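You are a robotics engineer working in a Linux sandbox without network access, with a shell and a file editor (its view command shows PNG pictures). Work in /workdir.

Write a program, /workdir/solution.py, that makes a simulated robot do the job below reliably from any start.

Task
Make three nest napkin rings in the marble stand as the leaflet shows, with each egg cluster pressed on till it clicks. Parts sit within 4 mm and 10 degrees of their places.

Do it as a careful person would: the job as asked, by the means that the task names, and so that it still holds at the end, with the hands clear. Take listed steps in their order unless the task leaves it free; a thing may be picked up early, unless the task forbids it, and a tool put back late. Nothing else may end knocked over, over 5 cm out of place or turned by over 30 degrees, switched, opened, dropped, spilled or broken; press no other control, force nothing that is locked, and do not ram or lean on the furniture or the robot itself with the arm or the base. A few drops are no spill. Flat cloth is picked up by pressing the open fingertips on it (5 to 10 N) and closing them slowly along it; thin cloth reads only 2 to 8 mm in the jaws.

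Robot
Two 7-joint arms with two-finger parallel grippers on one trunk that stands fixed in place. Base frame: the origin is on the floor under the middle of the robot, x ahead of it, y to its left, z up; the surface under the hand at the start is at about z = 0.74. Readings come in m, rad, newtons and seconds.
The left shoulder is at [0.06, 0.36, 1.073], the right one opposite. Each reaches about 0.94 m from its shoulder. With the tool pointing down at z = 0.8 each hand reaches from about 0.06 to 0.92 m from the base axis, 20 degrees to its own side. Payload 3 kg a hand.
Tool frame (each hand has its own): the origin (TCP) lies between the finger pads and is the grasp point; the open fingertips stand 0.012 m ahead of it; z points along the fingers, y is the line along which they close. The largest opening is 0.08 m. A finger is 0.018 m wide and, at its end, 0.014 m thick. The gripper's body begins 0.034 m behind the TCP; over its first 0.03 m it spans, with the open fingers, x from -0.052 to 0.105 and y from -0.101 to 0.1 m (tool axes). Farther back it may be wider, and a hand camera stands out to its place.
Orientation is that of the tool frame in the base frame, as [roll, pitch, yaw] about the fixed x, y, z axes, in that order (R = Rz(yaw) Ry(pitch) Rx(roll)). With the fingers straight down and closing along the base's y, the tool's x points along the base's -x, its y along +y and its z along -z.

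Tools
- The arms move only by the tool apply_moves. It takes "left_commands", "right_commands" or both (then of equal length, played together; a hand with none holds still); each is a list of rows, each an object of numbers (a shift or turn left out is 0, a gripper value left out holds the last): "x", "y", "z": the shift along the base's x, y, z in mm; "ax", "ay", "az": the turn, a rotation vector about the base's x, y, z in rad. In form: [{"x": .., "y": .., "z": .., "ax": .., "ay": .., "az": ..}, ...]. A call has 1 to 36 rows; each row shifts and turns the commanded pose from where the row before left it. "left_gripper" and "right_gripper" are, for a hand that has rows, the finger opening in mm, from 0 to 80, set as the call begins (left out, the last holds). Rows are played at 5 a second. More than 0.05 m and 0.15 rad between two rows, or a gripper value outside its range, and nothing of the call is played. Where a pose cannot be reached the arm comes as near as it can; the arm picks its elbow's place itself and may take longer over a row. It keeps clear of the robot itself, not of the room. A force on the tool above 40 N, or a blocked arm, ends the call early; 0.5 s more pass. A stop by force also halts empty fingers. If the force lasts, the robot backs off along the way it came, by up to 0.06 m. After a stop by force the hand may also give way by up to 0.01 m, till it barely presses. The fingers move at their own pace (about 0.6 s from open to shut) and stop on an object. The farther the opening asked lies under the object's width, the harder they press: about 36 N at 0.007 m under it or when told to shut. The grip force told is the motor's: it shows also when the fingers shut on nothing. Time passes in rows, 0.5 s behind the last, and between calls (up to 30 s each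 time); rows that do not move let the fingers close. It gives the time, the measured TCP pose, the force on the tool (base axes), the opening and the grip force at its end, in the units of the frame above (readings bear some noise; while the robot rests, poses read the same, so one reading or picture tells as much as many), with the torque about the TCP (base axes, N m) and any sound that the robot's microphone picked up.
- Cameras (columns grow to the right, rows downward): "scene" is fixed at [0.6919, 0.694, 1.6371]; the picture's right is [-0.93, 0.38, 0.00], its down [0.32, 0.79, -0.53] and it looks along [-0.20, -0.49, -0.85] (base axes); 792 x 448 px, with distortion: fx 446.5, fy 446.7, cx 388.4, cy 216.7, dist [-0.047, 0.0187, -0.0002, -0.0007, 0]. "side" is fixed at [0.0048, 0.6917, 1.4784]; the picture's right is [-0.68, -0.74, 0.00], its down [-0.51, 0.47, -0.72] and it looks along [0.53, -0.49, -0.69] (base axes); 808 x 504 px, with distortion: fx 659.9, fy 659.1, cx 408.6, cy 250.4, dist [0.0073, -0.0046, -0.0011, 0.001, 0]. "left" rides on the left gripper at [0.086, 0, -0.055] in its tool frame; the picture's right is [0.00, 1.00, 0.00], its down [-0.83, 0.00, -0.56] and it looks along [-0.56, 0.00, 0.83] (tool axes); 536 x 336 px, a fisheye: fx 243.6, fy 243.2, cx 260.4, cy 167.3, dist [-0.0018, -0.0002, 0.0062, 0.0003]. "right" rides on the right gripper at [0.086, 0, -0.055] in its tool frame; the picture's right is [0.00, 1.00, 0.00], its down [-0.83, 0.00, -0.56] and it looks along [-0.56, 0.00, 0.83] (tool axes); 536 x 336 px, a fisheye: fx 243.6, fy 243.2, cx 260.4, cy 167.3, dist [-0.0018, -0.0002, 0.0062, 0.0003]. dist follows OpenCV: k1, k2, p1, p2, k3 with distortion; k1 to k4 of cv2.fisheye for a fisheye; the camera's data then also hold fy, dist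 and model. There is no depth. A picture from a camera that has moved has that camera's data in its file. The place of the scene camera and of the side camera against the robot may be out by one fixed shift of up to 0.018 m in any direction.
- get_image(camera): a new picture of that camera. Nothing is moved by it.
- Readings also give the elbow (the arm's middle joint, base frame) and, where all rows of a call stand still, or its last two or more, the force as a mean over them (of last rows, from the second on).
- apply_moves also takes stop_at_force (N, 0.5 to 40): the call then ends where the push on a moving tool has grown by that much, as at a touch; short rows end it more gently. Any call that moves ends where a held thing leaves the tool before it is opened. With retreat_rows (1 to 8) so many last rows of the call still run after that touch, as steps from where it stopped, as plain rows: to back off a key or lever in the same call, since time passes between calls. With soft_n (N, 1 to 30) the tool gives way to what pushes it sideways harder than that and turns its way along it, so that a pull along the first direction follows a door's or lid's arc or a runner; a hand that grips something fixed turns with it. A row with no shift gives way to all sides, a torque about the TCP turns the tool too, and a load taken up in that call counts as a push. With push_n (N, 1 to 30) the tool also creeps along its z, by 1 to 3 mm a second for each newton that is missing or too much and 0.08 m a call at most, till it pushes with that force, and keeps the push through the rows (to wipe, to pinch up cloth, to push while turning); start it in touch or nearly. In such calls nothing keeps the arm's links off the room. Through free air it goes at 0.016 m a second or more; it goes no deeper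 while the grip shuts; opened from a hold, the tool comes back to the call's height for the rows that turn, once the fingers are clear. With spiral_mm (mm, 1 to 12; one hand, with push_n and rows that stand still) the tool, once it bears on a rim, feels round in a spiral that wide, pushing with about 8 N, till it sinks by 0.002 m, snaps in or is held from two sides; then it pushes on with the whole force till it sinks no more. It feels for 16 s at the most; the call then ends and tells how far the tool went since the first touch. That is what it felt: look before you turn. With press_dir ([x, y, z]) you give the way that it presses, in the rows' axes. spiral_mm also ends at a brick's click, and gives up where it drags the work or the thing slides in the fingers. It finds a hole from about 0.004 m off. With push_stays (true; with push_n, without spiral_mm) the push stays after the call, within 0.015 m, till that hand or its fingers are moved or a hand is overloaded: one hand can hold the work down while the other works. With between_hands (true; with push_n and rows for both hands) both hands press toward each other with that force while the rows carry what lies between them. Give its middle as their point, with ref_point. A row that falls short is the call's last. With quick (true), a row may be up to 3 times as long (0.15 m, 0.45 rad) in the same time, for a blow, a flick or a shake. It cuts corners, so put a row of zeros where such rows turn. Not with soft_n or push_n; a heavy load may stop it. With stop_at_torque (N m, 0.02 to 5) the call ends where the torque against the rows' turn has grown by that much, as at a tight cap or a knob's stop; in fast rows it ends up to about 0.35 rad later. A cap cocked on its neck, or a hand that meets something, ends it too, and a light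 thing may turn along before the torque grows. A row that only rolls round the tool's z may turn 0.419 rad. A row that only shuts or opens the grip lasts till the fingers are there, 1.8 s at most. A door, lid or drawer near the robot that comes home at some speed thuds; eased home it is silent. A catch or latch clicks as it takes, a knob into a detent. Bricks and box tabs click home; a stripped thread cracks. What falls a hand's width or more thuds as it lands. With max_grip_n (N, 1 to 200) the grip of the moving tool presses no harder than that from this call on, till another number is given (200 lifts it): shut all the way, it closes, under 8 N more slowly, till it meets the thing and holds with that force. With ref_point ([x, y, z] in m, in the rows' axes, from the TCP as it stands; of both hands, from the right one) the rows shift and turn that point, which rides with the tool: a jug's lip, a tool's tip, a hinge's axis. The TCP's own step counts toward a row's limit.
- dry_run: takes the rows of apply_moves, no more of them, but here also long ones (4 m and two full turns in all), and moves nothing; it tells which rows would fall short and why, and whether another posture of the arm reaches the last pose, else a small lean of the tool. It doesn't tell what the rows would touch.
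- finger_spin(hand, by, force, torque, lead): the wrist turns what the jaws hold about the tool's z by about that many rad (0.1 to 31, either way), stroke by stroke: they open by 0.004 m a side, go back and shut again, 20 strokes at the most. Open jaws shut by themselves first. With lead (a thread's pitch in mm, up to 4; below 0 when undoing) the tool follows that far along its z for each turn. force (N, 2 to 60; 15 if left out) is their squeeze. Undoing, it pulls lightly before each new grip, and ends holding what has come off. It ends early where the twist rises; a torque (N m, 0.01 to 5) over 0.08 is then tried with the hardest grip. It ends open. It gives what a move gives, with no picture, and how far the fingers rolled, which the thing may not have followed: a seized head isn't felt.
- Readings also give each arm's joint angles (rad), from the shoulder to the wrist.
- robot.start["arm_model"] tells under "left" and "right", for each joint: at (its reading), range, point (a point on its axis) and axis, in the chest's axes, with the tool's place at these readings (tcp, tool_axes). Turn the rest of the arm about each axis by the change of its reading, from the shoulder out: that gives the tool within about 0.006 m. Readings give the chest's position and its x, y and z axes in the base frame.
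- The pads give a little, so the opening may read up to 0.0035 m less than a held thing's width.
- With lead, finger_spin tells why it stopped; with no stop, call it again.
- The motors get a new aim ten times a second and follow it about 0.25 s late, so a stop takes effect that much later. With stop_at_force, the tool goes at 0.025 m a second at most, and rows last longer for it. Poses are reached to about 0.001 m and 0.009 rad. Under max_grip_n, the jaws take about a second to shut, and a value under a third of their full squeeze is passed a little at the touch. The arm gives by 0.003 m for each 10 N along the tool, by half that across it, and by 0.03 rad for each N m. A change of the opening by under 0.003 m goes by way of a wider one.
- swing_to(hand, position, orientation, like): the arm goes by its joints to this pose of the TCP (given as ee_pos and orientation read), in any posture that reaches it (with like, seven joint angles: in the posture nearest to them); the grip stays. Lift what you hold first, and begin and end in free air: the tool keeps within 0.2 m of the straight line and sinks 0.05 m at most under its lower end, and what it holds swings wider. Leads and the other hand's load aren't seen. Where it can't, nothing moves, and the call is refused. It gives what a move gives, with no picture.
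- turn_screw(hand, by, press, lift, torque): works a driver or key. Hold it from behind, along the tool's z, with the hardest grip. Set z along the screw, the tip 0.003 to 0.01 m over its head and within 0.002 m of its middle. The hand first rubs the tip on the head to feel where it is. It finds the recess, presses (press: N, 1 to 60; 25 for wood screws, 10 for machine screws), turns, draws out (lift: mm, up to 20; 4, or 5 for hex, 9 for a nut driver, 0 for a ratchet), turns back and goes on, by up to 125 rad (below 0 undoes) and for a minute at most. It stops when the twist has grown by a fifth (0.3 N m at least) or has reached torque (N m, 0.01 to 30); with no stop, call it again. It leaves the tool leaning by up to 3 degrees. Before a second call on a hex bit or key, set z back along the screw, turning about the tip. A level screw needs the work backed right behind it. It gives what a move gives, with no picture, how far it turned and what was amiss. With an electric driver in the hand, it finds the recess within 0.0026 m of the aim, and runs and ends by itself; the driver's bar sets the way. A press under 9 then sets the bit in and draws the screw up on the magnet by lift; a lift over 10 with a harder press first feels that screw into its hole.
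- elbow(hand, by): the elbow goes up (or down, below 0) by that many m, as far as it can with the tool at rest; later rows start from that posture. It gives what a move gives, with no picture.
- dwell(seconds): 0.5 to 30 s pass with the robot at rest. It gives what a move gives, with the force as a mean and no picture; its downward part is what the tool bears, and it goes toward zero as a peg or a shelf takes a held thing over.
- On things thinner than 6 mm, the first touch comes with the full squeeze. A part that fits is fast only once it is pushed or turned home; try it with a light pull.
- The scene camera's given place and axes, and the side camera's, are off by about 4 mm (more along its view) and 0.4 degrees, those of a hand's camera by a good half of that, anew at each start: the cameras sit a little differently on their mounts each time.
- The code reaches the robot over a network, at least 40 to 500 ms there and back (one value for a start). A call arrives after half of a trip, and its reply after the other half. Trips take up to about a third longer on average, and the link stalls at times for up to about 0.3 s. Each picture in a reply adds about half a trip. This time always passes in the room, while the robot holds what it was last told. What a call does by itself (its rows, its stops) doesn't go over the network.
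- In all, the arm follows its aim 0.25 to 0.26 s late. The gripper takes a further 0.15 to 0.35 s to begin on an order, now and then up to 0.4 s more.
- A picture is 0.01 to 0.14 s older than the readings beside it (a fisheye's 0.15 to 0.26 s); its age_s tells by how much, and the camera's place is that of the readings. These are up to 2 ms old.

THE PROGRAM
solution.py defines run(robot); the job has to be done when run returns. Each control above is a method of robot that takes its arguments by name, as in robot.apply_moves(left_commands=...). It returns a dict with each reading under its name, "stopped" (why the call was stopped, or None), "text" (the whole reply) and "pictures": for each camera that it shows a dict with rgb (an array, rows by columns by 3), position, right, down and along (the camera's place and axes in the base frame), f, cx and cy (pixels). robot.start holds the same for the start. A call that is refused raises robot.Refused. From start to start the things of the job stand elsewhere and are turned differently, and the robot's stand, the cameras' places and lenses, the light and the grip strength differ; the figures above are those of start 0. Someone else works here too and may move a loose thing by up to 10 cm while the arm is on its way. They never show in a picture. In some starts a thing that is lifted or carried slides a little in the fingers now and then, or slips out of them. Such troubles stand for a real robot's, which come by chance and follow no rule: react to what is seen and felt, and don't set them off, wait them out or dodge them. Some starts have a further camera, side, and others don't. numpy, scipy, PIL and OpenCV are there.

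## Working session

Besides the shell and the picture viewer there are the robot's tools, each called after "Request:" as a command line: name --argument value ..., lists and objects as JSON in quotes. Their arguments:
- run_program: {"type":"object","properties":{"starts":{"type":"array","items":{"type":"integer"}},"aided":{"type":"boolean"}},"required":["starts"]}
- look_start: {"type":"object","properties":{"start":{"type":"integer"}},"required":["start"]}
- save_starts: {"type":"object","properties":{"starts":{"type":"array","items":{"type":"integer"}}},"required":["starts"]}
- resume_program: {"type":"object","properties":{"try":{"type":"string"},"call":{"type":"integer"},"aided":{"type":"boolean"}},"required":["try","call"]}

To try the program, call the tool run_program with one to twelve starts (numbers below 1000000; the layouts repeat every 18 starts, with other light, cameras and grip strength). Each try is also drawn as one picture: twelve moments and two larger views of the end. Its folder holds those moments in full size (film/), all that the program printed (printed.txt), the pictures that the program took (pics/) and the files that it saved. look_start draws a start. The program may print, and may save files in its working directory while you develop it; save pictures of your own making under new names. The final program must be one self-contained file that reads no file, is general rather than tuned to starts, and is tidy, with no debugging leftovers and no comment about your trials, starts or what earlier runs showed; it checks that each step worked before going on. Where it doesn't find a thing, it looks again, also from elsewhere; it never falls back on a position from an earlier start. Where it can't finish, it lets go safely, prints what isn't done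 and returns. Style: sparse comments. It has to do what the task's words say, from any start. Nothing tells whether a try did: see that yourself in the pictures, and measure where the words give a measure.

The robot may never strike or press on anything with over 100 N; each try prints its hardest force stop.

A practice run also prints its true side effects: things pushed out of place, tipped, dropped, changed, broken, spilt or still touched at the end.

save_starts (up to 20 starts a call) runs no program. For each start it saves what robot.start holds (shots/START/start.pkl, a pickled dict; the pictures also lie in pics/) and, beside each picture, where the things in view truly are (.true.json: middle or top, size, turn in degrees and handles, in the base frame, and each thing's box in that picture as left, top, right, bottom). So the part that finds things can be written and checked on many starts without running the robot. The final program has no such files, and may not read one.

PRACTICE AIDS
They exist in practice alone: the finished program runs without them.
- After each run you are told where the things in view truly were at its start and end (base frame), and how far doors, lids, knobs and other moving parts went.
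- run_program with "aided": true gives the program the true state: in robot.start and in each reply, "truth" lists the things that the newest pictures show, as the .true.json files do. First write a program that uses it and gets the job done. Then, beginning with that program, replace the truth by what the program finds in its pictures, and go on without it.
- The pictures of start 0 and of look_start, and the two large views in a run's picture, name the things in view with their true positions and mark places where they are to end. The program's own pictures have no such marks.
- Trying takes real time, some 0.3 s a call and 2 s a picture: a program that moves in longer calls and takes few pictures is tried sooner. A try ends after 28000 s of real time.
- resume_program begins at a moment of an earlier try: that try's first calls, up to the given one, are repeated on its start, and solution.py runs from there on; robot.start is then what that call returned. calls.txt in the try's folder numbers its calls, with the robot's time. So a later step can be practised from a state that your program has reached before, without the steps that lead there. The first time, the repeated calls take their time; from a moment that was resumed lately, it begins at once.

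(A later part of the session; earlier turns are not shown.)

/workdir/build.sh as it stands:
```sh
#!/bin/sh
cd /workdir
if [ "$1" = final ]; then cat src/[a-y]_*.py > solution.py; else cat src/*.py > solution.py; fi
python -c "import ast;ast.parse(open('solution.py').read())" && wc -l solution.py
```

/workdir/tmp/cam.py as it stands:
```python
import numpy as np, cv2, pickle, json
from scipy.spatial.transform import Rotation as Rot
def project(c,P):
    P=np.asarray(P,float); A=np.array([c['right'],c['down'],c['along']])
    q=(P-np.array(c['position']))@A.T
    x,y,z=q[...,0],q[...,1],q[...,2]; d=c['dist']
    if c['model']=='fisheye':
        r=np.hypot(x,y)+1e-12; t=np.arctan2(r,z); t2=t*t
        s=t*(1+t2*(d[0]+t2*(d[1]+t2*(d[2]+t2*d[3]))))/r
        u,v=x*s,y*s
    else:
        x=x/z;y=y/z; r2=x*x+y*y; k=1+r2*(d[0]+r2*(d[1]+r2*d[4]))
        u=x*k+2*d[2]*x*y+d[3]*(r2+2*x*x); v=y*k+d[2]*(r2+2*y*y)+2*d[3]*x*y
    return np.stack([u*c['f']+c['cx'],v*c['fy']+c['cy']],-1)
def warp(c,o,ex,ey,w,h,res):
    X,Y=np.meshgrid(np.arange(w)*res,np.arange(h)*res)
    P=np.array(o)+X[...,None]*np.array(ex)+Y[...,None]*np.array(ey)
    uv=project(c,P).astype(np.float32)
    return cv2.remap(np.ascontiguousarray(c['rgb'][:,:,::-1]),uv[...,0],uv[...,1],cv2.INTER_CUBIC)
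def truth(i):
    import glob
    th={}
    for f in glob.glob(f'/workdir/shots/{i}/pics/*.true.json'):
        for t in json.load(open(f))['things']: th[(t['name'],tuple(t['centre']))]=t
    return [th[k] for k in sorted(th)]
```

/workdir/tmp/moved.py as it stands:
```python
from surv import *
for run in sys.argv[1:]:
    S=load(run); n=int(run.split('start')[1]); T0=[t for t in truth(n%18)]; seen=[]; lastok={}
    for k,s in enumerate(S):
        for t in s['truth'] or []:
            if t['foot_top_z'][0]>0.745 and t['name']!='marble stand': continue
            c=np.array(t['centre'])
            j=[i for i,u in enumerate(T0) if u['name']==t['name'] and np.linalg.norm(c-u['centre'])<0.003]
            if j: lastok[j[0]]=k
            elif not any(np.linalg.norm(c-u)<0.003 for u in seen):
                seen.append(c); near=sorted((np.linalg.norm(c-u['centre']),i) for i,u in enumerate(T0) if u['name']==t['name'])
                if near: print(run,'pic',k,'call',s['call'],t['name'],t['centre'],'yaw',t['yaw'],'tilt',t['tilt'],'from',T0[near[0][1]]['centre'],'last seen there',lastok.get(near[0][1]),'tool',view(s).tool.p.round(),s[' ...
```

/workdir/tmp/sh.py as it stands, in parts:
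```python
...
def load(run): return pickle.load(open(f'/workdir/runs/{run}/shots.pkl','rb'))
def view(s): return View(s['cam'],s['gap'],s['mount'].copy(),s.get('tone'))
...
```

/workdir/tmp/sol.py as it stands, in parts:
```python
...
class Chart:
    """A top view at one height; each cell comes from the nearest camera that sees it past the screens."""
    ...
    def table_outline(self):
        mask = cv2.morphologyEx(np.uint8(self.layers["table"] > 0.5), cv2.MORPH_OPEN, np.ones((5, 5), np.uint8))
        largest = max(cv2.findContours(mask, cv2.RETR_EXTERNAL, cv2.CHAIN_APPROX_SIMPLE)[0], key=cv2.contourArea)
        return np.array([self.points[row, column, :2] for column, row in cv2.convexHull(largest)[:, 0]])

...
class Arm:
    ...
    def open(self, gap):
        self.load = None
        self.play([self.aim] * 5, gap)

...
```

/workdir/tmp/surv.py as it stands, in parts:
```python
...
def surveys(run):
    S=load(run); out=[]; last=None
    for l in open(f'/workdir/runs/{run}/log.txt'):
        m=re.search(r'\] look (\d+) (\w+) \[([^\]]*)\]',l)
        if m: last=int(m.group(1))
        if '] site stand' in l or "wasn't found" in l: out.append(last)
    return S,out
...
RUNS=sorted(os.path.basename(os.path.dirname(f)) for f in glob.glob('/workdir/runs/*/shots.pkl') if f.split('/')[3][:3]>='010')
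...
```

```bash
cd /workdir && cat src/g_job.py src/z_dev.py
```

```text
# The job.

RELAY_COST = 25.0


class Job:
    def __init__(self, robot):
        self.arms = [Arm(robot, "right"), Arm(robot, "left")]
        self.site = Site()
        self.surveys = 0

    def travel(self, arm, goal, gap=None, still=0):
        for other in self.arms:
            if other is not arm and self.site.stand:
                self.park(other)
        arm.travel(goal, self.site.obstacles(), gap, still)

    def park(self, arm):
        if np.linalg.norm(arm.pose.p - arm.rest.p) > 20:
            arm.travel(arm.rest, self.site.obstacles())

    def look_from(self, arm, tool, gap=None):
        self.travel(arm, tool, gap, still=1)
        return arm.look()

    def survey(self):
        """Look the whole table over, each time from slightly different places."""
        shift, yaw = [(0, 0), (35, 0.3), (-35, -0.3)][self.surveys % 3]
        self.surveys += 1
        stations = {"right": [(680, -170), (420, -170)], "left": [(420, 130), (645, 130), (645, 430), (420, 430)]}
        views = []
        for arm in self.arms:
            for x, y in stations[arm.side]:
                views.append(self.look_from(arm, level_tool(x - abs(shift), y + shift, 220, yaw), None if arm.load else 80))
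                if arm.load:
                    views[-1].hide((views[-1].tool @ arm.held).world(arm.load.hull))
            self.park(arm)
        self.site.update(views)

    def calibrate(self, arm):
        """Find how the camera sits on the hand, from views of the same things from several sides."""
        things = [(RINGS[count], self.site.pocket(i)) for i, count in enumerate(self.site.built)]
        things += [(part.shape, part.pose) for part in self.site.loose]
        places = np.array([pose.p for _, pose in things])
        obstacles = self.site.obstacles()

        def stations(spot):
            return [level_tool(*spot[:2], z, rad(yaw), rad(pitch)) for yaw, pitch, z in
                    ((60, 0, 115), (30, -15, 135), (0, 0, 100), (-30, 20, 125), (-60, 0, 115))]

        spots = grid(0, 30).reshape(-1, 3)
        richness = np.exp(-(np.linalg.norm(spots[:, None] - places, axis=2) / 110) ** 2).sum(1)
        for spot in spots[np.argsort(-richness)]:
            if all(arm.strain(tool) < 8 and clearance(tool, 80, obstacles) > 12 for tool in stations(spot)):
                break
        views = [self.look_from(arm, tool, 80) for tool in stations(spot)]
        for radius, swing in ((14, 0.1), (4, 0.02)):
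            groups = []
            for shape, pose in things:
                matches = [locate(shape, pose, view, radius, swing) for view in views
                           if np.linalg.norm(view.camera.p - pose.p) < 300]
                groups.append([match for match in matches if match and match.score > 0.3])
            groups = [group for group in groups if len(group) > 2]
            if not groups:
                raise Setback(f"nothing showed to check the {arm.side} camera by")
            calibrate(arm.mount, groups)
            things = [(group[0].shape, Pose(np.mean([match.pose.p for match in group], axis=0), group[0].pose.R))
                      for group in groups]
        arm.calibrated = True

    def best_seat(self, arm, shape, hold, opening, index):
        """The cost and the pose for placing a part when the tool has the pose hold in its frame."""
        around = self.site.obstacles(index)
        return cheapest(self.site.seats(shape, index), lambda seat: arm.strain(seat @ hold),
                        lambda seat: arm.strain(seat @ hold) + crowding(seat @ hold, opening, around))

    def best_way(self, parts, index):
        """The cost, and the part, arm and grasp, for filling a place. One that needs a regrasp costs more."""
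        def bound(way):
            part, arm, grasp = way
            return (arm.strain(part.pose @ grasp.tool) + grasp.cost + RELAY_COST * grasp.by_post
                    + 0.005 * np.linalg.norm(arm.pose.p - part.pose.p))

        def cost(way):
            part, arm, grasp = way
            taking = bound(way) + crowding(part.pose @ grasp.tool, grasp.opening, obstacles[id(part)])
            if taking == np.inf or grasp.by_post:
                return taking
            return taking + min(RELAY_COST, self.best_seat(arm, part.shape, grasp.closed, grasp.width + 14, index)[0])

        obstacles = {id(part): self.site.obstacles(part) for part in parts}
        return cheapest([(part, arm, grasp) for part in parts for arm in self.arms for grasp in GRASPS[part.shape]], bound, cost)

    def choose(self, shape, index, only=None):
        needed = sum(count <= PARTS.index(shape) for count in self.site.built)
        cost, way = self.best_way([only] if only else [part for part in self.site.loose if part.shape is shape][:needed], index)
        if cost == np.inf:
            raise Setback(f"no {shape.name} was found within reach")
        return way

    def fetch(self, shape, index):
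        """Pick up a part; gives the arm that holds it."""
        part, arm, grasp = self.choose(shape, index)
        for _ in range(3):
            if not arm.calibrated:
                self.calibrate(arm)
            above = (part.pose @ grasp.tool).raised(50 if shape is HOOP else 42)
            match = locate(shape, part.pose, self.look_from(arm, above, grasp.opening), 14, 0.25)
            if not match or match.score < 0.3:
                raise Setback(f"a {shape.name} is no longer where it was")
            part.pose = match.pose
            tool = part.pose @ grasp.tool
            if tool.angle_to(above) < 0.3 and crowding(tool, grasp.opening, self.site.obstacles(part)) < np.inf:
                self.grip(arm, part, grasp)
                return arm
            _, arm, grasp = self.choose(shape, index, part)
        raise Setback(f"no way to grasp a {shape.name} was found")

    def grip(self, arm, part, grasp):
        shape, tool = part.shape, part.pose @ grasp.tool
        arm.glide(tool.at_height(shape.height + 20))
        if arm.feel(tool.p[2], 4, 3.0):
            if arm.pose.p[2] > tool.p[2] + 3:
                raise Setback(f"the fingers met something beside a {shape.name}")
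            arm.rise(1.2)
        arm.close()
        if abs(arm.gap - grasp.width) > 3:
            arm.open(grasp.opening)
            raise Setback(f"the fingers didn't get hold of a {shape.name}")
        nominal = grasp.closed.inverse()
        along_pads = arm.pose.local(part.pose.p) - nominal.p
        arm.load, arm.grasp, arm.held = shape, grasp, nominal.shifted(along_pads * [1, 0, 1])
        self.site.loose.remove(part)
        arm.rise(12)

    def check_load(self, arm, view):
        """Measure how the part sits in the fingers, and keep it out of the view's other measurements."""
        match = locate_held(arm.load, view.tool @ arm.held, view)
        if match.score > 0.25:
            arm.held = view.tool.inverse() @ match.pose
        view.hide((view.tool @ arm.held).world(arm.load.hull))
        return match.score > 0.25

    def put_down(self, arm, index):
        """Put the held part on a free spot from which it can go to its place."""
        shape, grasp, obstacles = arm.load, arm.grasp, self.site.obstacles()
        yaw = (arm.pose @ arm.held).yaw
        choices = []
        for spot in self.site.free_spots():
            for angle in rad(np.arange(0, 360, 45)):
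                pose = Pose(spot, spin(yaw + angle))
                tool = pose @ grasp.closed
                cost = arm.strain(tool) + crowding(tool, grasp.opening, obstacles)
                if cost < np.inf:
                    onward = self.best_way([SimpleNamespace(shape=shape, pose=pose)], index)[0]
                    if onward < RELAY_COST:
                        choices.append((cost + onward + abs(wrap(angle)), pose))
            if len(choices) > 5:
                break
        if not choices:
            raise Setback(f"there is no free spot for a {shape.name}")
        pose = min(choices, key=lambda choice: choice[0])[1]
        self.check_load(arm, self.look_from(arm, pose.raised(35) @ arm.held.inverse()))
        tool = pose @ arm.held.inverse()
        arm.glide(tool.raised(12))
        arm.feel(tool.p[2] - 6, 3, 1.5)
        arm.open(grasp.opening)
        arm.glide(arm.aim.at_height(shape.height + 30))
        self.site.loose.insert(0, SimpleNamespace(shape=shape, pose=pose))

    def insert(self, arm, index):
        """Put the held part in its place. Tells whether the way it is held allowed that."""
        shape, grasp, ring = arm.load, arm.grasp, RINGS[self.site.built[index]]
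        for attempt in range(4):
            pocket = self.site.pocket(index)
            cost, seat = self.best_seat(arm, shape, arm.held.inverse(), grasp.width + 14, index)
            if grasp.by_post or cost == np.inf:
                return False
            tool = seat.at_height(ring.top + 18) @ arm.held.inverse()
            aside = tool.R[:, 1] * (24 if shape in (HOOP, FERN) else 0) * (-1) ** attempt
            view = self.look_from(arm, tool.shifted(aside).raised(8 * (shape is not HOOP)))
            if not self.check_load(arm, view) or (view.tool @ arm.held).tilt > 0.2:
                return False
            match = locate(ring, pocket, view, 9, 0.04)
            if not match or match.score < 0.3:
                raise Setback("the stand is no longer where it was")
            self.site.stand = self.site.stand.shifted(match.pose.p - pocket.p)
            if shape is HOOP:
                self.site.stand = self.site.stand.turned(wrap(match.pose.yaw - pocket.yaw))
                seat = seat.turned(wrap(match.pose.yaw - pocket.yaw))
            seat = seat.shifted(match.pose.p - pocket.p)
            if self.lower(arm, seat, ring.top):
                arm.open(grasp.width + 14)
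                self.site.built[index] += 1
                arm.rise(45, still=1)
                return True
            arm.rise(15)
        return False

    def lower(self, arm, seat, rim):
        """Feel the held part past the rim of its pocket or the tip of its post, and home."""
        shape, tool = arm.load, seat @ arm.held.inverse()
        entry, home = rim - seat.p[2], tool.p[2]
        arm.glide(tool.raised(entry + 8))
        for offset in (0, 0, 0.6, -0.6) if shape is HOOP else (0, 0):
            arm.glide(tool.shifted(seat.R[:, 1] * offset).raised(entry + 4))
            arm.feel(home - 3, 4, 1.2)
            clicked = "heard: snap" in arm.text
            if shape in (HOOP, EGGS) and (clicked or arm.pose.p[2] < home + entry - 2):
                arm.feel(home - 7, 12 if shape is EGGS else 8, 1.0)
                clicked |= "heard: snap" in arm.text
            if clicked if shape is EGGS else abs(arm.pose.p[2] - home) < 3.5:
                return True
            arm.glide(arm.aim.at_height(home + entry + 4))
        return False

    def check_ring(self, arm, index):
        shape = PARTS[self.site.built[index] - 1]
        match = locate(shape, self.site.pocket(index).raised(SEAT[shape]), arm.look(), 6, 0.3)
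        if not match or match.score < 0.3:
            self.site.built[index] -= 1
            raise Setback(f"a {shape.name} didn't stay in its place")

    def step(self, shape, index):
        arm = next((arm for arm in self.arms if arm.load), None) or self.fetch(shape, index)
        if self.insert(arm, index):
            self.check_ring(arm, index)
        else:
            self.put_down(arm, index)

    def work(self):
        surveyed, setbacks = False, 0
        for level, shape in enumerate(PARTS):
            while level in self.site.built:
                try:
                    if not surveyed:
                        self.survey()
                        surveyed = True
                    self.step(shape, self.site.built.index(level))
                except Setback as setback:
                    print(setback)
                    surveyed, setbacks = False, setbacks + 1
                    if setbacks > 5:
                        return


def run(robot):
    job = Job(robot)
    job.work()
    for arm in job.arms:
        job.park(arm)


# ---- development tail ----
import pickle, time, traceback, sys
np.set_printoptions(precision=1, suppress=True, linewidth=220)
_LOG = open('log.txt', 'w'); _SHOTS = []; _ST = {'n': 0, 'clock': 0, 'truth': None}
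def _log(*a):
    print(f"[{_ST['n']} {_ST['clock']:.0f}s]", *a, file=_LOG, flush=True)
def _pp(p): return f"{p.p} yaw {np.degrees(p.yaw):.1f} tilt {np.degrees(p.tilt):.1f}"
def _tp(p): return f"{p.p} yaw {np.degrees(Pose(R=p.R @ DOWN).yaw):.1f} tilt {180 - np.degrees(p.tilt):.1f}"
class _Robot:
    def __init__(s, r): s.r = r; s.start = r.start; s.Refused = r.Refused
    def __getattr__(s, k):
        f = getattr(s.r, k)
        def g(**kw):
            _ST['n'] += 1
            o = f(**kw); _ST['clock'] = o.get('clock', _ST['clock']) or _ST['clock']
            if o.get('truth'): _ST['truth'] = o['truth']
            if k == 'apply_moves':
                side = 'left' if 'left_commands' in kw else 'right'
                rows = kw[side + '_commands']
                extra = [l[:220] for l in o['text'].split('\n') if l.strip() and not l.startswith(('left_', 'right_', 'chest', 'clock', 'stopped', 'truth', side + ' joints allow', 'left joints', 'right joints'))]
                _log('   ', side[0], len(rows), np.array([sum(r.get(c, 0) for r in rows) for c in 'xyz']), {a: b for a, b in kw.items() if 'commands' not in a},
                     '->', np.array(o[side + '_ee_pos']) * 1000, 'gap', round(o[side + '_finger_gap'] * 1000, 1), 'F', o[side + '_wrist_force'], (o['stopped'] or '')[:200], extra or '')
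            return o
        return g
def _wrap(owner, name, after):
    f = owner[name] if isinstance(owner, dict) else getattr(owner, name)
    def g(*a, **k):
        r = f(*a, **k)
        try: after(r, *a, **k)
        except Exception: _log('DEVERR', traceback.format_exc()[-300:])
        return r
    if isinstance(owner, dict): owner[name] = g
    else: setattr(owner, name, g)
def _shot(view, arm):
    view.no = len(_SHOTS)
    _SHOTS.append(dict(cam=view.data, gap=view.gap, mount=arm.mount.copy(), tone=arm.tone, side=arm.side, call=_ST['n'], fits=[], truth=_ST['truth'],
                       load=arm.load and arm.load.name, held=arm.load and (arm.held.p, arm.held.R)))
    _log('look', view.no, arm.side, _tp(view.tool), 'bias', arm.bias.p, np.degrees(between(np.eye(3), arm.bias.R)))
def _name(s): return getattr(s, 'name', None) or f'ring{len(s.parts)}'
def _fit(m, shape, guess, view, *a, **k):
    if m: _SHOTS[view.no]['fits'].append((_name(shape), m.pose.p, m.pose.R, m.score))
    if sys._getframe(2).f_code.co_name not in ('confirm', 'calibrate', '<listcomp>'):
        _log('fit', _name(shape), m and f"{_pp(m.pose)} off {view.tool.R.T @ (m.pose.p - guess.p)} rot {np.degrees(view.tool.R.T @ between(guess.R, m.pose.R))} score {m.score:.2f} e {m.edge:.2f} c {m.colour:.2f} n {len(m.points)}")
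_wrap(Arm, 'look', _shot); _wrap(globals(), 'locate', _fit); _wrap(globals(), 'locate_held', _fit)
_wrap(globals(), 'calibrate', lambda r, m, g: _log('calibrate', np.round(m, 2).tolist(), [(_name(x[0].shape), len(x)) for x in g]))
_wrap(Site, 'update', lambda r, s, v: _log('site stand', _pp(s.stand), 'leaflet', _pp(s.leaflet), *[f"\n      {p.shape.name} {_pp(p.pose)} {p.score:.2f}" for p in s.loose]))
_wrap(Job, 'choose', lambda r, *a: _log('CHOOSE', r[0].shape.name, _pp(r[0].pose), r[1].side, 'post' * r[2].by_post, _tp(r[0].pose @ r[2].tool)))
_wrap(Job, 'lower', lambda r, j, arm, seat, rim: (_log('LOWER', arm.load.name, r, (arm.pose @ arm.held).p - seat.p), r or print('miss', arm.load.name, _ST['n'])))
_wrap(Job, 'put_down', lambda r, *a: (_log('PUT DOWN'), print('put down', _ST['n'])))
_wrap(Setback, '__init__', lambda r, s, *a: _log('SETBACK', *a))
_run = run
def run(robot):
    t0 = time.process_time()
    try: _run(_Robot(robot))
    except Exception:
        _log(traceback.format_exc()); print(traceback.format_exc()[-500:])
    finally:
        pickle.dump(_SHOTS, open('shots.pkl', 'wb'))
        print('calls', _ST['n'], 'pics', len(_SHOTS), 'clock', _ST['clock'], 'cpu', round(time.process_time() - t0))
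```

```bash
cd /workdir && ./build.sh final && cat tmp/elbow_tail.py && cat tmp/drop_tail.py && cat tmp/ed.py && ls runs | tr '\n' ' ' && cat runs/015*/printed.txt | cut -c1-220 | head -50
```

```text
1246 solution.py

L=[([420.0, 130.0, 220.0], [0.001, 3.141, 0.0]), ([645.0, 130.0, 220.0], [0.001, 3.141, 0.001]), ([645.0, 430.0, 219.0], [0.001, 3.141, 0.0]), ([420.0, 430.0, 220.0], [0.002, 3.141, 0.0]), ([620.0, -30.0, 115.0], [1.575, -2.715, 0.003]), ([620.0, -30.0, 135.0], [-0.738, 2.789, 0.101]), ([621.0, -30.0, 100.0], [-0.0, 3.137, 0.005]), ([620.0, -30.0, 124.0], [-0.726, -2.706, -0.128]), ([620.0, -30.0, 115.0], [-1.571, -2.72, -0.004]), ([415.0, 37.0, 94.0], [-2.497, -1.904, 0.002]), ([400.0, 25.0, 130.0], [-2.497, -1.903, 0.003]), ([398.0, 37.0, 94.0], [-2.487, -1.918, 0.003]), ([375.0, 50.0, 130.0], [-2.503, -1.896, 0.003]), ([367.0, 38.0, 95.0], [-2.494, -1.903, -0.008]), ([375.0, 75.0, 130.0], [-2.502, -1.895, 0.006]), ([365.0, 77.0, 94.0], [-2.502, -1.894, -0.008]), ([376.0, 26.0, 129.0], [-2.504, -1.896, 0.004]), ([378.0, 21.0, 95.0], [2.507, 1.888, 0.007]), ([748.0, 74.0, 93.0], [2.979, 0.998, 0.004]), ([375.0, 50.0, 130.0], [-2.973, -0.998, 0.0]), ([375.0, 54.0, 95.0], [2.763, 1.492, -0.001]), ([400.0, 0.0, 130.0], [2.759, 1.501, -0.003]), ([400.0, -1.0, 95.0], [2.76, 1.5, -0.003]), ([425.0, -0.0, 130.0], [-2.766, -1.489, 0.002]), ([425.0, -2.0, 93.0], [-2.761, -1.498, 0.003]), ([374.0, 25.0, 130.0], [-2.767, -1.486, 0.002]), ([375.0, 25.0, 93.0], [-2.762, -1.495, 0.003]), ([385.0, 172.0, 95.0], [-0.121, -3.139, -0.002]), ([725.0, 75.0, 130.0], [-0.097, -3.138, -0.006]), ([726.0, 75.0, 93.0], [0.084, 3.138, -0.001]), ([451.0, 200.0, 130.0], [-0.094, -3.137, 0.006]), ([450.0, 205.0, 94.0], [0.077, 3.139, 0.004]), ([400.0, 200.0, 131.0], [0.081, 3.137, -0.002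]), ([405.0, 205.0, 94.0], [0.084, 3.138, -0.002]), ([700.0, 124.0, 130.0], [-0.072, -3.139, 0.001]), ([632.0, 129.0, 95.0], [-1.076, 2.949, -0.006]), ([632.0, 128.0, 95.0], [-1.076, -2.949, -0.002]), ([483.0, 430.0, 55.0], [2.329, 2.108, 0.009]), ([400.0, 200.0, 130.0], [-2.324, -2.113, -0.004]), ([401.0, 198.0, 56.0], [2.315, 2.119, 0.001]), ([375.0, 150.0, 130.0], [2.322, 2.113, -0.0]), ([376.0, 149.0, 55.0], [-2.316, -2.121, 0.002]), ([450.0, 200.0, 130.0], [-2.325, -2.11, 0.004]), ([680.0, 458.0, 56.0], [-1.371, 2.823, -0.001]), ([725.0, 200.0, 131.0], [1.371, -2.823, 0.005]), ([725.0, 198.0, 56.0], [2.824, 1.374, 0.01]), ([724.0, 50.0, 130.0], [2.822, 1.373, -0.003]), ([725.0, 49.0, 55.0], [-2.823, -1.375, -0.004]), ([725.0, 49.0, 57.0], [-2.724, -1.343, -0.286]), ([725.0, 200.0, 130.0], [-2.821, -1.371, -0.002]), ([534.0, 306.0, 55.0], [-0.755, 3.047, -0.008]), ([475.0, 0.0, 131.0], [-0.768, 3.044, -0.008]), ([474.0, -0.0, 56.0], [-3.046, -0.758, -0.007]), ([485.0, 94.0, 57.0], [-0.544, -3.093, 0.0]), ([475.0, 75.0, 130.0], [-0.544, -3.093, 0.001]), ([463.0, 71.0, 56.0], [2.632, 1.707, 0.002]), ([475.0, 75.0, 130.0], [2.633, 1.707, 0.001]), ([476.0, 82.0, 56.0], [2.28, 2.158, -0.002]), ([725.0, 49.0, 129.0], [-2.283, -2.155, -0.005]), ([727.0, 54.0, 57.0], [0.359, 3.118, -0.002]), ([476.0, -0.0, 130.0], [-0.36, -3.117, -0.006]), ([466.0, -98.0, 57.0], [-2.403, -2.023, -0.005]), ([500.0, -150.0, 130.0], [2.403, 2.024, 0.005]), ([500.0, -151.0, 56.0], [2.278, 2.163, 0.003]), ([425.0, -125.0, 130.0], [-2.285, -2.153, -0.0]), ([384.0, -115.0, 56.0], [-2.293, -2.144, -0.001]), ([500.0, -150.0, 130.0], [2.292, 2.142, 0.001]), ([499.0, -150.0, 57.0], [2.305, 2.133, 0.001]), ([425.0, -100.0, 130.0], [-2.295, -2.143, 0.002])]
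def run(robot):
    job=Job(robot); arm=job.arms[1]; job.park(job.arms[0]); last={}
    read=arm.read
    def rd(r): last.update(r); read(r)
    arm.read=rd
    f=open('log.txt','w')
    def show(): print(arm.pose.p.round(), round(np.degrees(Pose(R=arm.pose.R@DOWN).yaw)), round(180-np.degrees(arm.pose.tilt)), last['left_joint angles'], round(sw()), (last['stopped'] or '')[:70], file=f, flush=True)
    def sw():
        w=arm.pose.p-207*arm.pose.R[:,2]-arm.shoulder; e=np.array(last['left_elbow'])*1000-arm.shoulder
        return (w[0]*e[1]-w[1]*e[0])/length(*w[:2])
    try:
        for p,r in L:
            arm.glide(Pose([p[0],p[1],max(p[2],135)],turn(r))); show()
            if abs(sw())>45:
                a=arm.pose; t=last['clock']; s0=sw(); o=robot.elbow(hand='left',by=0.15); arm.read(o); print('   ELBOW',round(s0),round(sw()),(arm.pose.p-a.p).round(1),round(np.degrees(arm.pose.angle_to(a)),2),round(last['clock']-t,1),[l for l in o['text'].split('\n') if not l.startswith(('left_','right_','chest','clock','truth'))][:3],file=f)
        arm.rise(150); show()
        arm.glide(arm.rest); show()
    except Setback as e:
        show(); print(e)

def _truth(robot, arm):
    arm.look(); return _ST['truth']
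def _experiment(robot):
    job = Job(robot); job.survey(); rng = np.random.default_rng(int(job.site.stand.p[0] * 100)); out = []
    names = {HOOP: 'steel hoop', FERN: 'fern sprig', NEST: 'twig nest', EGGS: 'egg cluster'}
    for shape in PARTS:
        for part in [p for p in job.site.loose if p.shape is shape][:3]:
            for h in {HOOP: (12, 12, 30, 45, 80), FERN: (40, 100, 100), NEST: (30, 100, 100, 100), EGGS: (12, 30, 100, 100, 100)}[shape]:
                try:
                    job.site.loose.remove(part); others = list(job.site.loose)
                    job.site.loose.insert(0, part); keep = job.site.built; 
                    choose = job.choose; job.choose = lambda s, i, only=None: choose(s, i, part)
                    try: arm = job.fetch(shape, 0)
                    finally: job.choose = choose
                    if arm.grasp.by_post: job.put_down(arm, 0); part = job.site.loose[0]; continue
                    spots = [s for s in job.site.free_spots()[:60] if arm.strain(Pose(s + UP * 60, arm.pose.R)) < 6]
                    spot = spots[rng.integers(min(len(spots), 8))]
                    a = rng.uniform(0, 2 * np.pi); d = np.array([np.cos(a), np.sin(a), 0]); v = rng.choice([0, 12, 24])
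                    tool = Pose(spot + UP * h - d * v, (arm.pose @ arm.held).R) @ arm.held.inverse()
                    job.travel(arm, tool)
                    w = arm.grasp.width; arm.load = None
                    arm.play([arm.aim.shifted(d * v * min(i, 3)) for i in range(6)], w + 14)
                    job.site.loose.insert(0, SimpleNamespace(shape=shape, pose=Pose(spot)))
                    job.travel(arm, level_tool(*spot[:2], 130, Pose(R=tool.R @ DOWN).yaw), 80, 1)
                    T = [t for t in _truth(robot, arm) if t['name'] == names[shape]]
                    t = min(T, key=lambda t: apart(np.array(t['centre']) * 1000, spot))
                    c = np.array(t['centre']) * 1000
                    out.append((shape.name[0], h, int(v), t['tilt'], round(apart(c, spot)), round(c[2] - 740)))
                    _log('DROP', out[-1], t, len(_SHOTS) - 1)
                    part = job.site.loose[0]; part.pose = Pose([c[0], c[1], 0], spin(rad(t['yaw'])))
                    if t['tilt'] > 10:
                        for yaw in (0.7, -0.7):
                            tool = level_tool(c[0], c[1], 95, yaw)
                            if arm.strain(tool) < 9: job.look_from(arm, tool)
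                        break
                except Setback as e:
                    out.append(str(e)[:30])
                    for arm in job.arms:
                        if arm.load: arm.open(70)
                    break
    print(' '.join(str(o).replace(' ', '').replace("'", '') for o in out))
    job.survey()
_run = _experiment
def edit(f,*pairs):
    f='/workdir/src/'+f; s=open(f).read()
    for a,b in pairs:
        assert a in s,(f,a)
        s=s.replace(a,b)
    open(f,'w').write(s)
def span(f,a,b,new):
    f='/workdir/src/'+f; s=open(f).read(); i=s.index(a); j=s.index(b,i+1) if b else len(s); open(f,'w').write(s[:i]+new+s[j:])
002_start5 003_start5 004_start5 005_start18 005_start19 005_start20 005_start21 005_start22 005_start23 006_start5 007_start20 007_start23 008_start24 008_start25 008_start26 008_start27 008_start28 008_start29 008_start30 008_start31 008_start32 008_start33 008_start34 008_start35 009_start24 009_start25 009_start27 010_start24 010_start25 010_start27 011_start19 011_start20 011_start22 011_start26 011_start28 011_start29 011_start30 011_start31 011_start32 011_start33 011_start34 011_start35 012_start18 012_start21 012_start23 013_start21 014_start21 015_start21 
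```

```bash
cd /workdir && cat tmp/surv.py tmp/det.py tmp/dev.py tmp/sh.py; grep -l slipped runs/01[01]*/printed.txt; grep -h -B3 "SETBACK a .* slipped" runs/01[01]*/log.txt | cut -c1-260
```

```text
# survey test set: (run, first shot index) groups of six views; evaluates Site.update against truth
from sh import *
import re,os,time
def surveys(run):
    S=load(run); out=[]; last=None
    for l in open(f'/workdir/runs/{run}/log.txt'):
        m=re.search(r'\] look (\d+) (\w+) \[([^\]]*)\]',l)
        if m: last=int(m.group(1))
        if '] site stand' in l or "wasn't found" in l: out.append(last)
    return S,out
def truth_of(S,k):
    T=[]
    for s in S[k-5:k+1][::-1]:
        for t in s['truth'] or []:
            if t['name'] in KIND and not any(u['name']==t['name'] and np.linalg.norm(np.subtract(u['centre'],t['centre']))<0.004 for u in T): T.append(t)
    return T
RUNS=sorted(os.path.basename(os.path.dirname(f)) for f in glob.glob('/workdir/runs/*/shots.pkl') if f.split('/')[3][:3]>='010')
if __name__=='__main__':
    for run in sys.argv[1:]:
        S,ks=surveys(run); n=int(run.split('start')[1]); T=things(n)
        for k in ks[:1] if os.environ.get('FIRST') else ks:
            V=[view(s) for s in S[k-5:k+1]]
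            t0=time.time()
            outline,st,lf=find_fixtures(V,[])
            ts=[p for s,p in T if s is STAND][0]; tl=[p for s,p in T if s is LEAFLET]
            print(run,k,'stand',[(round(apart(m.pose.p,ts.p)),round(m.score,2)) for m in st],'leaflet',[(np.round(tl[0].local(m.pose.p)[:2]).tolist() if tl else np.round(m.pose.p[:2]).tolist(),round(m.score,2)) for m in lf],round(time.time()-t0,1))
from surv import *
from multiprocessing import Pool
def one(run):
    S,ks=surveys(run); n=int(run.split('start')[1]); out=[]
    for k in ks[:3]:
        V=[view(s) for s in S[k-5:k+1]]; TT=truth_of(S,k); T=[tpose(t) for t in TT]
        site=Site(); t0=time.time()
        outline,st,lf=find_fixtures(V,[])
        ts=[p for s,p in T if s is STAND][0]; tl=[p for s,p in T if s is LEAFLET]
        msg=f"{run} {k} stand {apart(st[0].pose.p,ts.p):.0f} {st[0].score:.2f} leaflet {np.round(tl[0].local(lf[0].pose.p)[:2]) if tl else ''} {lf[0].score:.2f}"
        site.built=[sum(abs(t['centre'][2]-z)<0.004 and apart(np.array(t['centre'])*1000,(st[0].pose.turned(wrap(st[0].pose.yaw-rad(-60),np.pi)+rad(-60)-st[0].pose.yaw)@Pose([x,0,0])).p)<12 for t in TT for z in (.784,.803,.814,.825)) for x in STAND.pockets]
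        site.update(V); low=[]
        for t,(sh,p) in zip(TT,T):
            if sh in PARTS and t['foot_top_z'][0]<0.745:
                ms=[m for m in site.loose if m.shape is sh and apart(m.pose.p,p.p)<12]
                if not ms: msg+=f" | MISSED {sh.name} {p.p[:2]} tilt {t['tilt']}"
                else: low.append((round(ms[0].score,2),sh.name))
        for m in site.loose:
            if not any(sh is m.shape and apart(m.pose.p,p.p)<12 for sh,p in T): msg+=f" | FALSE {m.shape.name} {np.round(m.pose.p[:2])} {m.score:.2f}"
        out.append(msg+f" {sorted(low)[:2]} {time.time()-t0:.0f}s")
    return out
if __name__=='__main__':
    for o in Pool(2).imap(one,[r for r in RUNS if len(sys.argv)<2 or any(a in r for a in sys.argv[1:])]): print('\n'.join(o),flush=True)
import sys,pickle,glob,json,types
sys.path.insert(0,'/workdir/tmp')
from mont import mont
src=''.join(open(f).read() for f in sorted(glob.glob('/workdir/src/[a-y]_*.py')))
open('/workdir/tmp/sol.py','w').write(src)
from sol import *
import sol
from cam import truth
np.set_printoptions(precision=2,suppress=True,linewidth=220)
KIND={'steel hoop':HOOP,'fern sprig':FERN,'twig nest':NEST,'egg cluster':EGGS,'marble stand':STAND,'leaflet':LEAFLET}
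def tpose(t):
    k=KIND[t['name']]; a=rad(t['yaw']); p=np.array([t['centre'][0]*1000,t['centre'][1]*1000,0.])
    if k is EGGS: p-=2.0*np.array([np.cos(a),np.sin(a),0])
    if k is LEAFLET: a+=np.pi/2; p-=96.5*np.array([np.cos(a),np.sin(a),0])
    return k,Pose(p,spin(a))
def M0(): return np.r_[np.zeros(6),740.]
def things(i): return [tpose(t) for t in truth(i%18) if t['name'] in KIND]
def draw(v,items,centre=None,half=62,sc=3):
    uvs=[v.project(p.world(visible(k,p,v)[:,:3])) for k,p in items]
    im=np.ascontiguousarray(np.uint8(255*(v.rgb[:,:,::-1]/255)**0.75)); c=np.zeros(2); off=0
    im[v.clear==0]=im[v.clear==0]//2+np.uint8([60,0,0])
    if half:
        c=np.round(v.project(items[0][1].p+[0,0,getattr(items[0][0],'height',0)/2]) if centre is None else centre); off=half
        im=cv2.getRectSubPix(im,(2*half+1,2*half+1),(float(c[0]),float(c[1])))
    im=cv2.resize(im,None,fx=sc,fy=sc,interpolation=cv2.INTER_CUBIC)
    for uv in uvs:
        for p in (uv-c+off+0.5)*sc-0.5: cv2.circle(im,tuple(np.int32(np.round(p*4))),2,(0,255,255),-1,cv2.LINE_AA,2)
    return im
from dev import *
SH={s.name:s for s in (*PARTS,STAND,LEAFLET)}; SH.update({f'ring{i}':r for i,r in enumerate(RINGS)})
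def load(run): return pickle.load(open(f'/workdir/runs/{run}/shots.pkl','rb'))
def view(s): return View(s['cam'],s['gap'],s['mount'].copy(),s.get('tone'))
def fits(s): return [(SH[n],Pose(p,R)) for n,p,R,sc in s['fits']]
if __name__=='__main__':
    ims=[];lab=[]; half=int(sys.argv[1]); sc=float(sys.argv[2]); cols=int(sys.argv[3])
    for a in sys.argv[4:]:
        run,ks=a.split(':'); S=load(run)
        for k in ks.split(','):
            raw=k.endswith('r'); s=S[int(k.rstrip('r'))]; v=view(s); F=fits(s)
            c=v.project(F[0][1].world(F[0][0].hull.mean(0))) if F else np.array([260.,168])
            ims.append(draw(v,[] if raw else F,centre=c,half=half,sc=sc)); lab.append(k)
    mont(ims,cols,'/workdir/tmp/a.png',1,lab)
runs/011_start29/printed.txt
runs/011_start30/printed.txt
[40 107s]     l 3 [ 0.  0. 12.] {} -> [506.  463.5 797. ] gap 21.5 F [-0.5, -0.2, -0.4]  
[41 109s]     l 4 [ 0.   0.  28.1] {} -> [505.2 462.6 824.6] gap 21.5 F [0.2, 0.0, 0.0]  
[42 113s]     l 23 [-119.6 -220.5    0.1] {} -> [410.6 284.5 825. ] gap 0.0 F [-0.6, -0.1, 0.3] stopped in row 17 (left hand): the held thing left the tool; the commanded pose is now the measured one 
[42 113s] SETBACK a hoop slipped out of the fingers
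--
[91 203s]     l 7 [0. 0. 0.] {'max_grip_n': 20, 'left_gripper': 0.0} -> [505.3 319.8 754.5] gap 17.3 F [0.4, 0.2, 0.0]  
[92 205s]     l 3 [ 0.  0. 12.] {} -> [505.  318.2 766.9] gap 17.6 F [0.3, 0.7, -0.2]  
[93 206s]     l 6 [ 0.   0.  90.7] {} -> [505.1 318.1 771.3] gap 0.0 F [-0.5, -0.9, 0.0] stopped in row 2 (left hand): the held thing left the tool; the commanded pose is now the measured one 
[93 206s] SETBACK a fern slipped out of the fingers
```

```bash
cd /workdir && grep -B1 -A1 ELBOW runs/015*/log.txt | cut -c1-200 | head -60; grep -c ELBOW runs/015*/log.txt; grep -h -B3 "left the tool" runs/00[6-9]*/log.txt runs/012*/log.txt | cut -c1-200 | head -30; python - <<'E'
import pickle
S=pickle.load(open('/workdir/runs/012_start23/shots.pkl','rb'))
for t in S[20]['truth']:
    if t['tilt']>5: print(t)
E
```

```text
[621. -30. 134.] 0 1 [0.297, 0.674, 0.363, 1.663, -0.305, 0.855, 0.787] 53 
   ELBOW 53 23 [ 0.1 -0.2  0.3] 0.11 1.1 ['left hand out of reach, approached as far as the arm can: row 1']
[620. -30. 134.] -30 20 [0.433, 0.883, 0.257, 1.216, -0.166, 1.41, 0.162] 30 
[620. -30. 135.] -60 0 [0.311, 0.672, 0.349, 1.658, -0.288, 0.866, -0.269] 49 
   ELBOW 49 9 [ 0.1 -0.3 -0.1] 0.13 1.2 ['left hand out of reach, approached as far as the arm can: row 1']
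[415.  36. 135.] -105 0 [0.445, 0.157, 0.286, 2.464, -0.089, 0.532, -1.033] 14 
--
[725. 198. 135.] -128 0 [-0.333, 0.785, 0.695, 1.635, -0.602, 0.941, -1.655] 102 
   ELBOW 102 7 [ 0.2 -0.1  0.4] 0.17 1.6 ['left hand out of reach, approached as far as the arm can: row 1']
[724.  50. 134.] -128 0 [0.386, 0.799, 0.068, 1.384, -0.058, 0.963, -1.768] 9 
3
[86 159s]     l 15 [  0.    0.  -42.2] {'stop_at_force': 4} -> [378.9  22.3 785.1] gap 46.3 F [-0.8, -0.6, -0.4]  
[87 162s]     l 7 [0. 0. 0.] {'max_grip_n': 20, 'left_gripper': 0.0} -> [378.8  22.3 785.1] gap 21.6 F [0.4, -0.1, -0.3]  
[88 163s]     l 3 [ 0.  0. 12.] {} -> [378.5  22.5 796.6] gap 21.6 F [0.1, -0.3, -0.4]  
[89 166s]     l 8 [-23.6  39.4  68.2] {} -> [355.6  62.  862.8] gap 0.1 F [-0.1, 0.2, 0.5] stopped in row 8 (left hand): the held thing left the tool; the commanded pose is now the measured one 
--
[289 542s]     l 5 [  0.    0.  -14.9] {'stop_at_force': 4} -> [475.6   0.6 754.5] gap 34.4 F [1.2, -0.3, -0.3]  
[290 544s]     l 7 [0. 0. 0.] {'max_grip_n': 20, 'left_gripper': 0.0} -> [475.6   0.6 754.5] gap 17.3 F [0.1, 0.1, -1.2]  
[291 546s]     l 3 [ 0.  0. 12.] {} -> [474.7   1.1 766.7] gap 17.3 F [0.2, 1.1, 1.3]  
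[292 551s]     l 23 [ 63.1 279.4  88.1] {} -> [537.8 279.2 855.1] gap 3.7 F [-0.5, -0.2, 0.0] stopped in row 23 (left hand): the held thing left the tool; the commanded pose is now the measured one 
{'name': 'steel hoop', 'centre': [0.499, 0.029, 0.751], 'size': [0.048, 0.022, 0.066], 'yaw': 75.0, 'tilt': 90, 'foot_top_z': [0.74, 0.762]}
```

```bash
cd /workdir && python - <<'E'
import pickle,numpy as np
from scipy.spatial.transform import Rotation as Ro
s=pickle.load(open('shots/0/start.pkl','rb')); m=s['arm_model']['left']
for k in m: print(k, np.round(m[k],3).tolist())
P=np.array(m['point']);A=np.array(m['axis']);q=np.array(m['at'])
for t in np.r_[np.linspace(*m['range'][3],8),2.8,2.9]:
    w=P[3]+Ro.from_rotvec(A[3]*(t-q[3])).apply(P[5]-P[3]); print(round(t,2), np.linalg.norm(w-P[1]).round(3))
E
python tmp/moved.py $(ls runs | grep -E '^01[01]') 2>&1 | tail -20; grep -h "site stand" -m1 runs/01[01]*/log.txt | cut -c1-150 | head -20
```

```text
at [0.055, -0.651, 0.021, 2.716, 0.014, 1.076, 0.065]
range [[-2.862, 2.862], [-1.728, 1.728], [-2.862, 2.862], [0.105, 3.037], [-2.862, 2.862], [-0.576, 3.124], [-3.648, 2.077]]
point [[0.06, 0.36, 0.0], [0.06, 0.36, 0.0], [-0.131, 0.371, 0.251], [-0.066, 0.365, 0.301], [0.31, 0.34, 0.192], [0.31, 0.34, 0.192], [0.398, 0.334, 0.085]]
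axis [[0.0, 0.0, -1.0], [0.055, 0.998, 0.0], [0.605, -0.034, -0.795], [0.072, 0.997, 0.013], [-0.878, 0.057, 0.474], [0.065, 0.998, 0.0], [0.0, 0.0, 1.0]]
010_start24 pic 52 call 246 egg cluster [0.475, 0.048, 0.753] yaw -134.0 tilt 0 from [0.675, -0.116, 0.753] last seen there 50 tool [474.  47.  64.] None
010_start27 pic 19 call 83 steel hoop [0.4, 0.174, 0.773] yaw 81.0 tilt 0 from [0.623, 0.146, 0.773] last seen there 11 tool [400. 174.  94.] None
011_start19 pic 16 call 67 steel hoop [0.475, 0.099, 0.773] yaw 52.0 tilt 0 from [0.583, 0.185, 0.773] last seen there 15 tool [475. 100.  94.] None
011_start19 pic 37 call 172 fern sprig [0.474, 0.102, 0.744] yaw 33.0 tilt 0 from [0.641, 0.47, 0.744] last seen there 31 tool [476. 100.  55.] None
011_start20 pic 19 call 84 steel hoop [0.426, 0.025, 0.773] yaw -98.0 tilt 0 from [0.743, 0.252, 0.773] last seen there 17 tool [424.  25.  94.] None
011_start22 pic 51 call 259 egg cluster [0.524, -0.023, 0.753] yaw 119.0 tilt 0 from [0.423, -0.064, 0.753] last seen there 38 tool [523. -27.  64.] None
011_start26 pic 29 call 139 fern sprig [0.447, 0.078, 0.744] yaw 45.0 tilt 0 from [0.476, 0.092, 0.744] last seen there 20 tool [450.  75.  56.] None
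011_start28 pic 19 call 84 steel hoop [0.476, 0.05, 0.773] yaw 77.0 tilt 0 from [0.707, 0.162, 0.773] last seen there 14 tool [475.  50.  94.] None
011_start28 pic 25 call 118 fern sprig [0.496, 0.481, 0.744] yaw 35.0 tilt 0 from [0.519, 0.423, 0.744] last seen there 24 tool [520. 421.  55.] None
011_start29 pic 12 call 47 fern sprig [0.26, 0.332, 0.744] yaw 144.0 tilt 0 from [0.358, 0.344, 0.744] last seen there 11 tool [ 646. -134.  220.] None
011_start29 pic 12 call 47 steel hoop [0.359, 0.319, 0.751] yaw 80.0 tilt 90 from [0.506, 0.463, 0.773] last seen there 11 tool [ 646. -134.  220.] None
011_start32 pic 19 call 70 steel hoop [0.476, 0.275, 0.773] yaw -121.0 tilt 0 from [0.606, 0.286, 0.773] last seen there 19 tool [475. 275.  94.] None
011_start32 pic 20 call 78 leaflet [0.873, 0.204, 0.873] yaw -95.0 tilt 0 from [0.856, 0.205, 0.873] last seen there 19 tool [801. 408.  84.] hoop
011_start32 pic 36 call 149 fern sprig [0.572, 0.396, 0.744] yaw 90.0 tilt 0 from [0.621, 0.431, 0.744] last seen there 35 tool [621. 432.  54.] None
011_start35 pic 19 call 88 steel hoop [0.425, 0.15, 0.773] yaw -79.0 tilt 0 from [0.731, 0.396, 0.773] last seen there 11 tool [426. 150.  94.] None
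[18 33s] site stand [621.8 119.2   0. ] yaw -87.1 tilt 0.0 leaflet [806.9  91.3   0. ] yaw -0.1 tilt 0.0 
[18 30s] site stand [583.5 176.7   0. ] yaw -77.9 tilt 0.0 leaflet [833.6 163.3   0. ] yaw -1.0 tilt 0.0 
[18 29s] site stand [585.6 351.5   0. ] yaw -91.4 tilt 0.0 leaflet [804.1 211.3   0. ] yaw -4.9 tilt 0.0 
[18 37s] site stand [707.2  66.    0. ] yaw -101.1 tilt 0.0 leaflet [869.   57.9   0. ] yaw 0.3 tilt 0.0 
[18 33s] site stand [578.9 222.5   0. ] yaw -75.9 tilt 0.0 leaflet [802.8 232.6   0. ] yaw -0.3 tilt 0.0 
[18 33s] site stand [601.8 133.2   0. ] yaw 11.1 tilt 0.0 leaflet [851.9 147.6   0. ] yaw -2.1 tilt 0.0 
[18 34s] site stand [605.3  50.3   0. ] yaw -90.2 tilt 0.0 leaflet [821.5  64.5   0. ] yaw -1.0 tilt 0.0 
[18 30s] site stand [606.3 198.5   0. ] yaw -89.7 tilt 0.0 leaflet [813.4 258.6   0. ] yaw -2.1 tilt 0.0 
[18 37s] site stand [477.9 196.9   0. ] yaw -12.7 tilt 0.0 leaflet [793.8 258.1   0. ] yaw -0.4 tilt 0.0 
[18 33s] site stand [645.1 195.5   0. ] yaw -87.6 tilt 0.0 leaflet [885.  208.4   0. ] yaw -2.2 tilt 0.0 
[18 34s] site stand [616.6 207.4   0. ] yaw -11.4 tilt 0.0 leaflet [816.8 165.9   0. ] yaw -0.0 tilt 0.0 
[18 30s] site stand [909.8 380.4   0. ] yaw -2.6 tilt 0.0 leaflet [595.1  88.6   0. ] yaw -5.3 tilt 0.0 
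[18 32s] site stand [585.3 277.3   0. ] yaw -74.1 tilt 0.0 leaflet [804.4 280.6   0. ] yaw 0.6 tilt 0.0 
[18 39s] site stand [494.3 128.7   0. ] yaw 0.1 tilt 0.0 leaflet [812.4 149.5   0. ] yaw -3.0 tilt 0.0 
[18 34s] site stand [666.1 194.5   0. ] yaw -91.2 tilt 0.0 leaflet [874.4 195.6   0. ] yaw 2.0 tilt 0.0 Traceback (most recent call last):
  File "<stdin>", line 4, in <module>
    return _wrapfunc(a, 'round', decimals=decimals, out=out)
    return _wrapit(obj, method, *args, **kwds)
    result = getattr(arr, method)(*args, **kwds)
numpy._core._exceptions._UFuncOutputCastingError: Cannot cast ufunc 'multiply' output from dtype('float64') to dtype('bool') with casting rule 'same_kind'
```

```bash
cd /workdir && cat > tmp/t5.py <<'E'
from surv import *
for run in RUNS[:15]:
    S,ks=surveys(run); k=ks[0]; V=[view(s) for s in S[k-5:k+1]]
    o=Chart(V,0).table_outline(); print(run,o.min(0),o.max(0))
E
cd tmp && python t5.py; cd ..; grep -h -A1 "LOWER.* True" runs/01[01]*/log.txt | head -0; for s in hoop fern nest egg; do grep -h -A5 "LOWER $s.* True" runs/01[01]*/log.txt | grep " fit $s" | sed 's/.*score \([0-9.]*\).*/\1/' | sort -n | head -6 | tr '\n' ' '; echo $s; done
```

```text
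010_start24 [ 272. -504.] [1052.  696.]
010_start25 [ 272. -448.] [1052.  748.]
010_start27 [ 272. -396.] [1048.  812.]
011_start19 [ 320. -504.] [1096.  704.]
011_start20 [ 272. -400.] [1056.  804.]
011_start22 [ 296. -504.] [1096.  692.]
011_start26 [ 272. -536.] [1060.  648.]
011_start28 [ 272. -404.] [1052.  796.]
011_start29 [ 272. -444.] [1048.  748.]
011_start30 [ 296. -400.] [1096.  804.]
011_start31 [ 272. -452.] [1056.  752.]
011_start32 [ 272. -504.] [1056.  704.]
011_start33 [ 272. -344.] [1052.  856.]
011_start34 [ 272. -400.] [1060.  804.]
011_start35 [ 296. -404.] [1096.  800.]
0.45 0.47 0.49 0.51 0.52 0.52 hoop
0.47 0.49 0.50 0.50 0.50 0.51 fern
0.50 0.52 0.52 0.54 0.54 0.54 nest
0.65 0.69 0.69 0.69 0.69 0.69 egg
```

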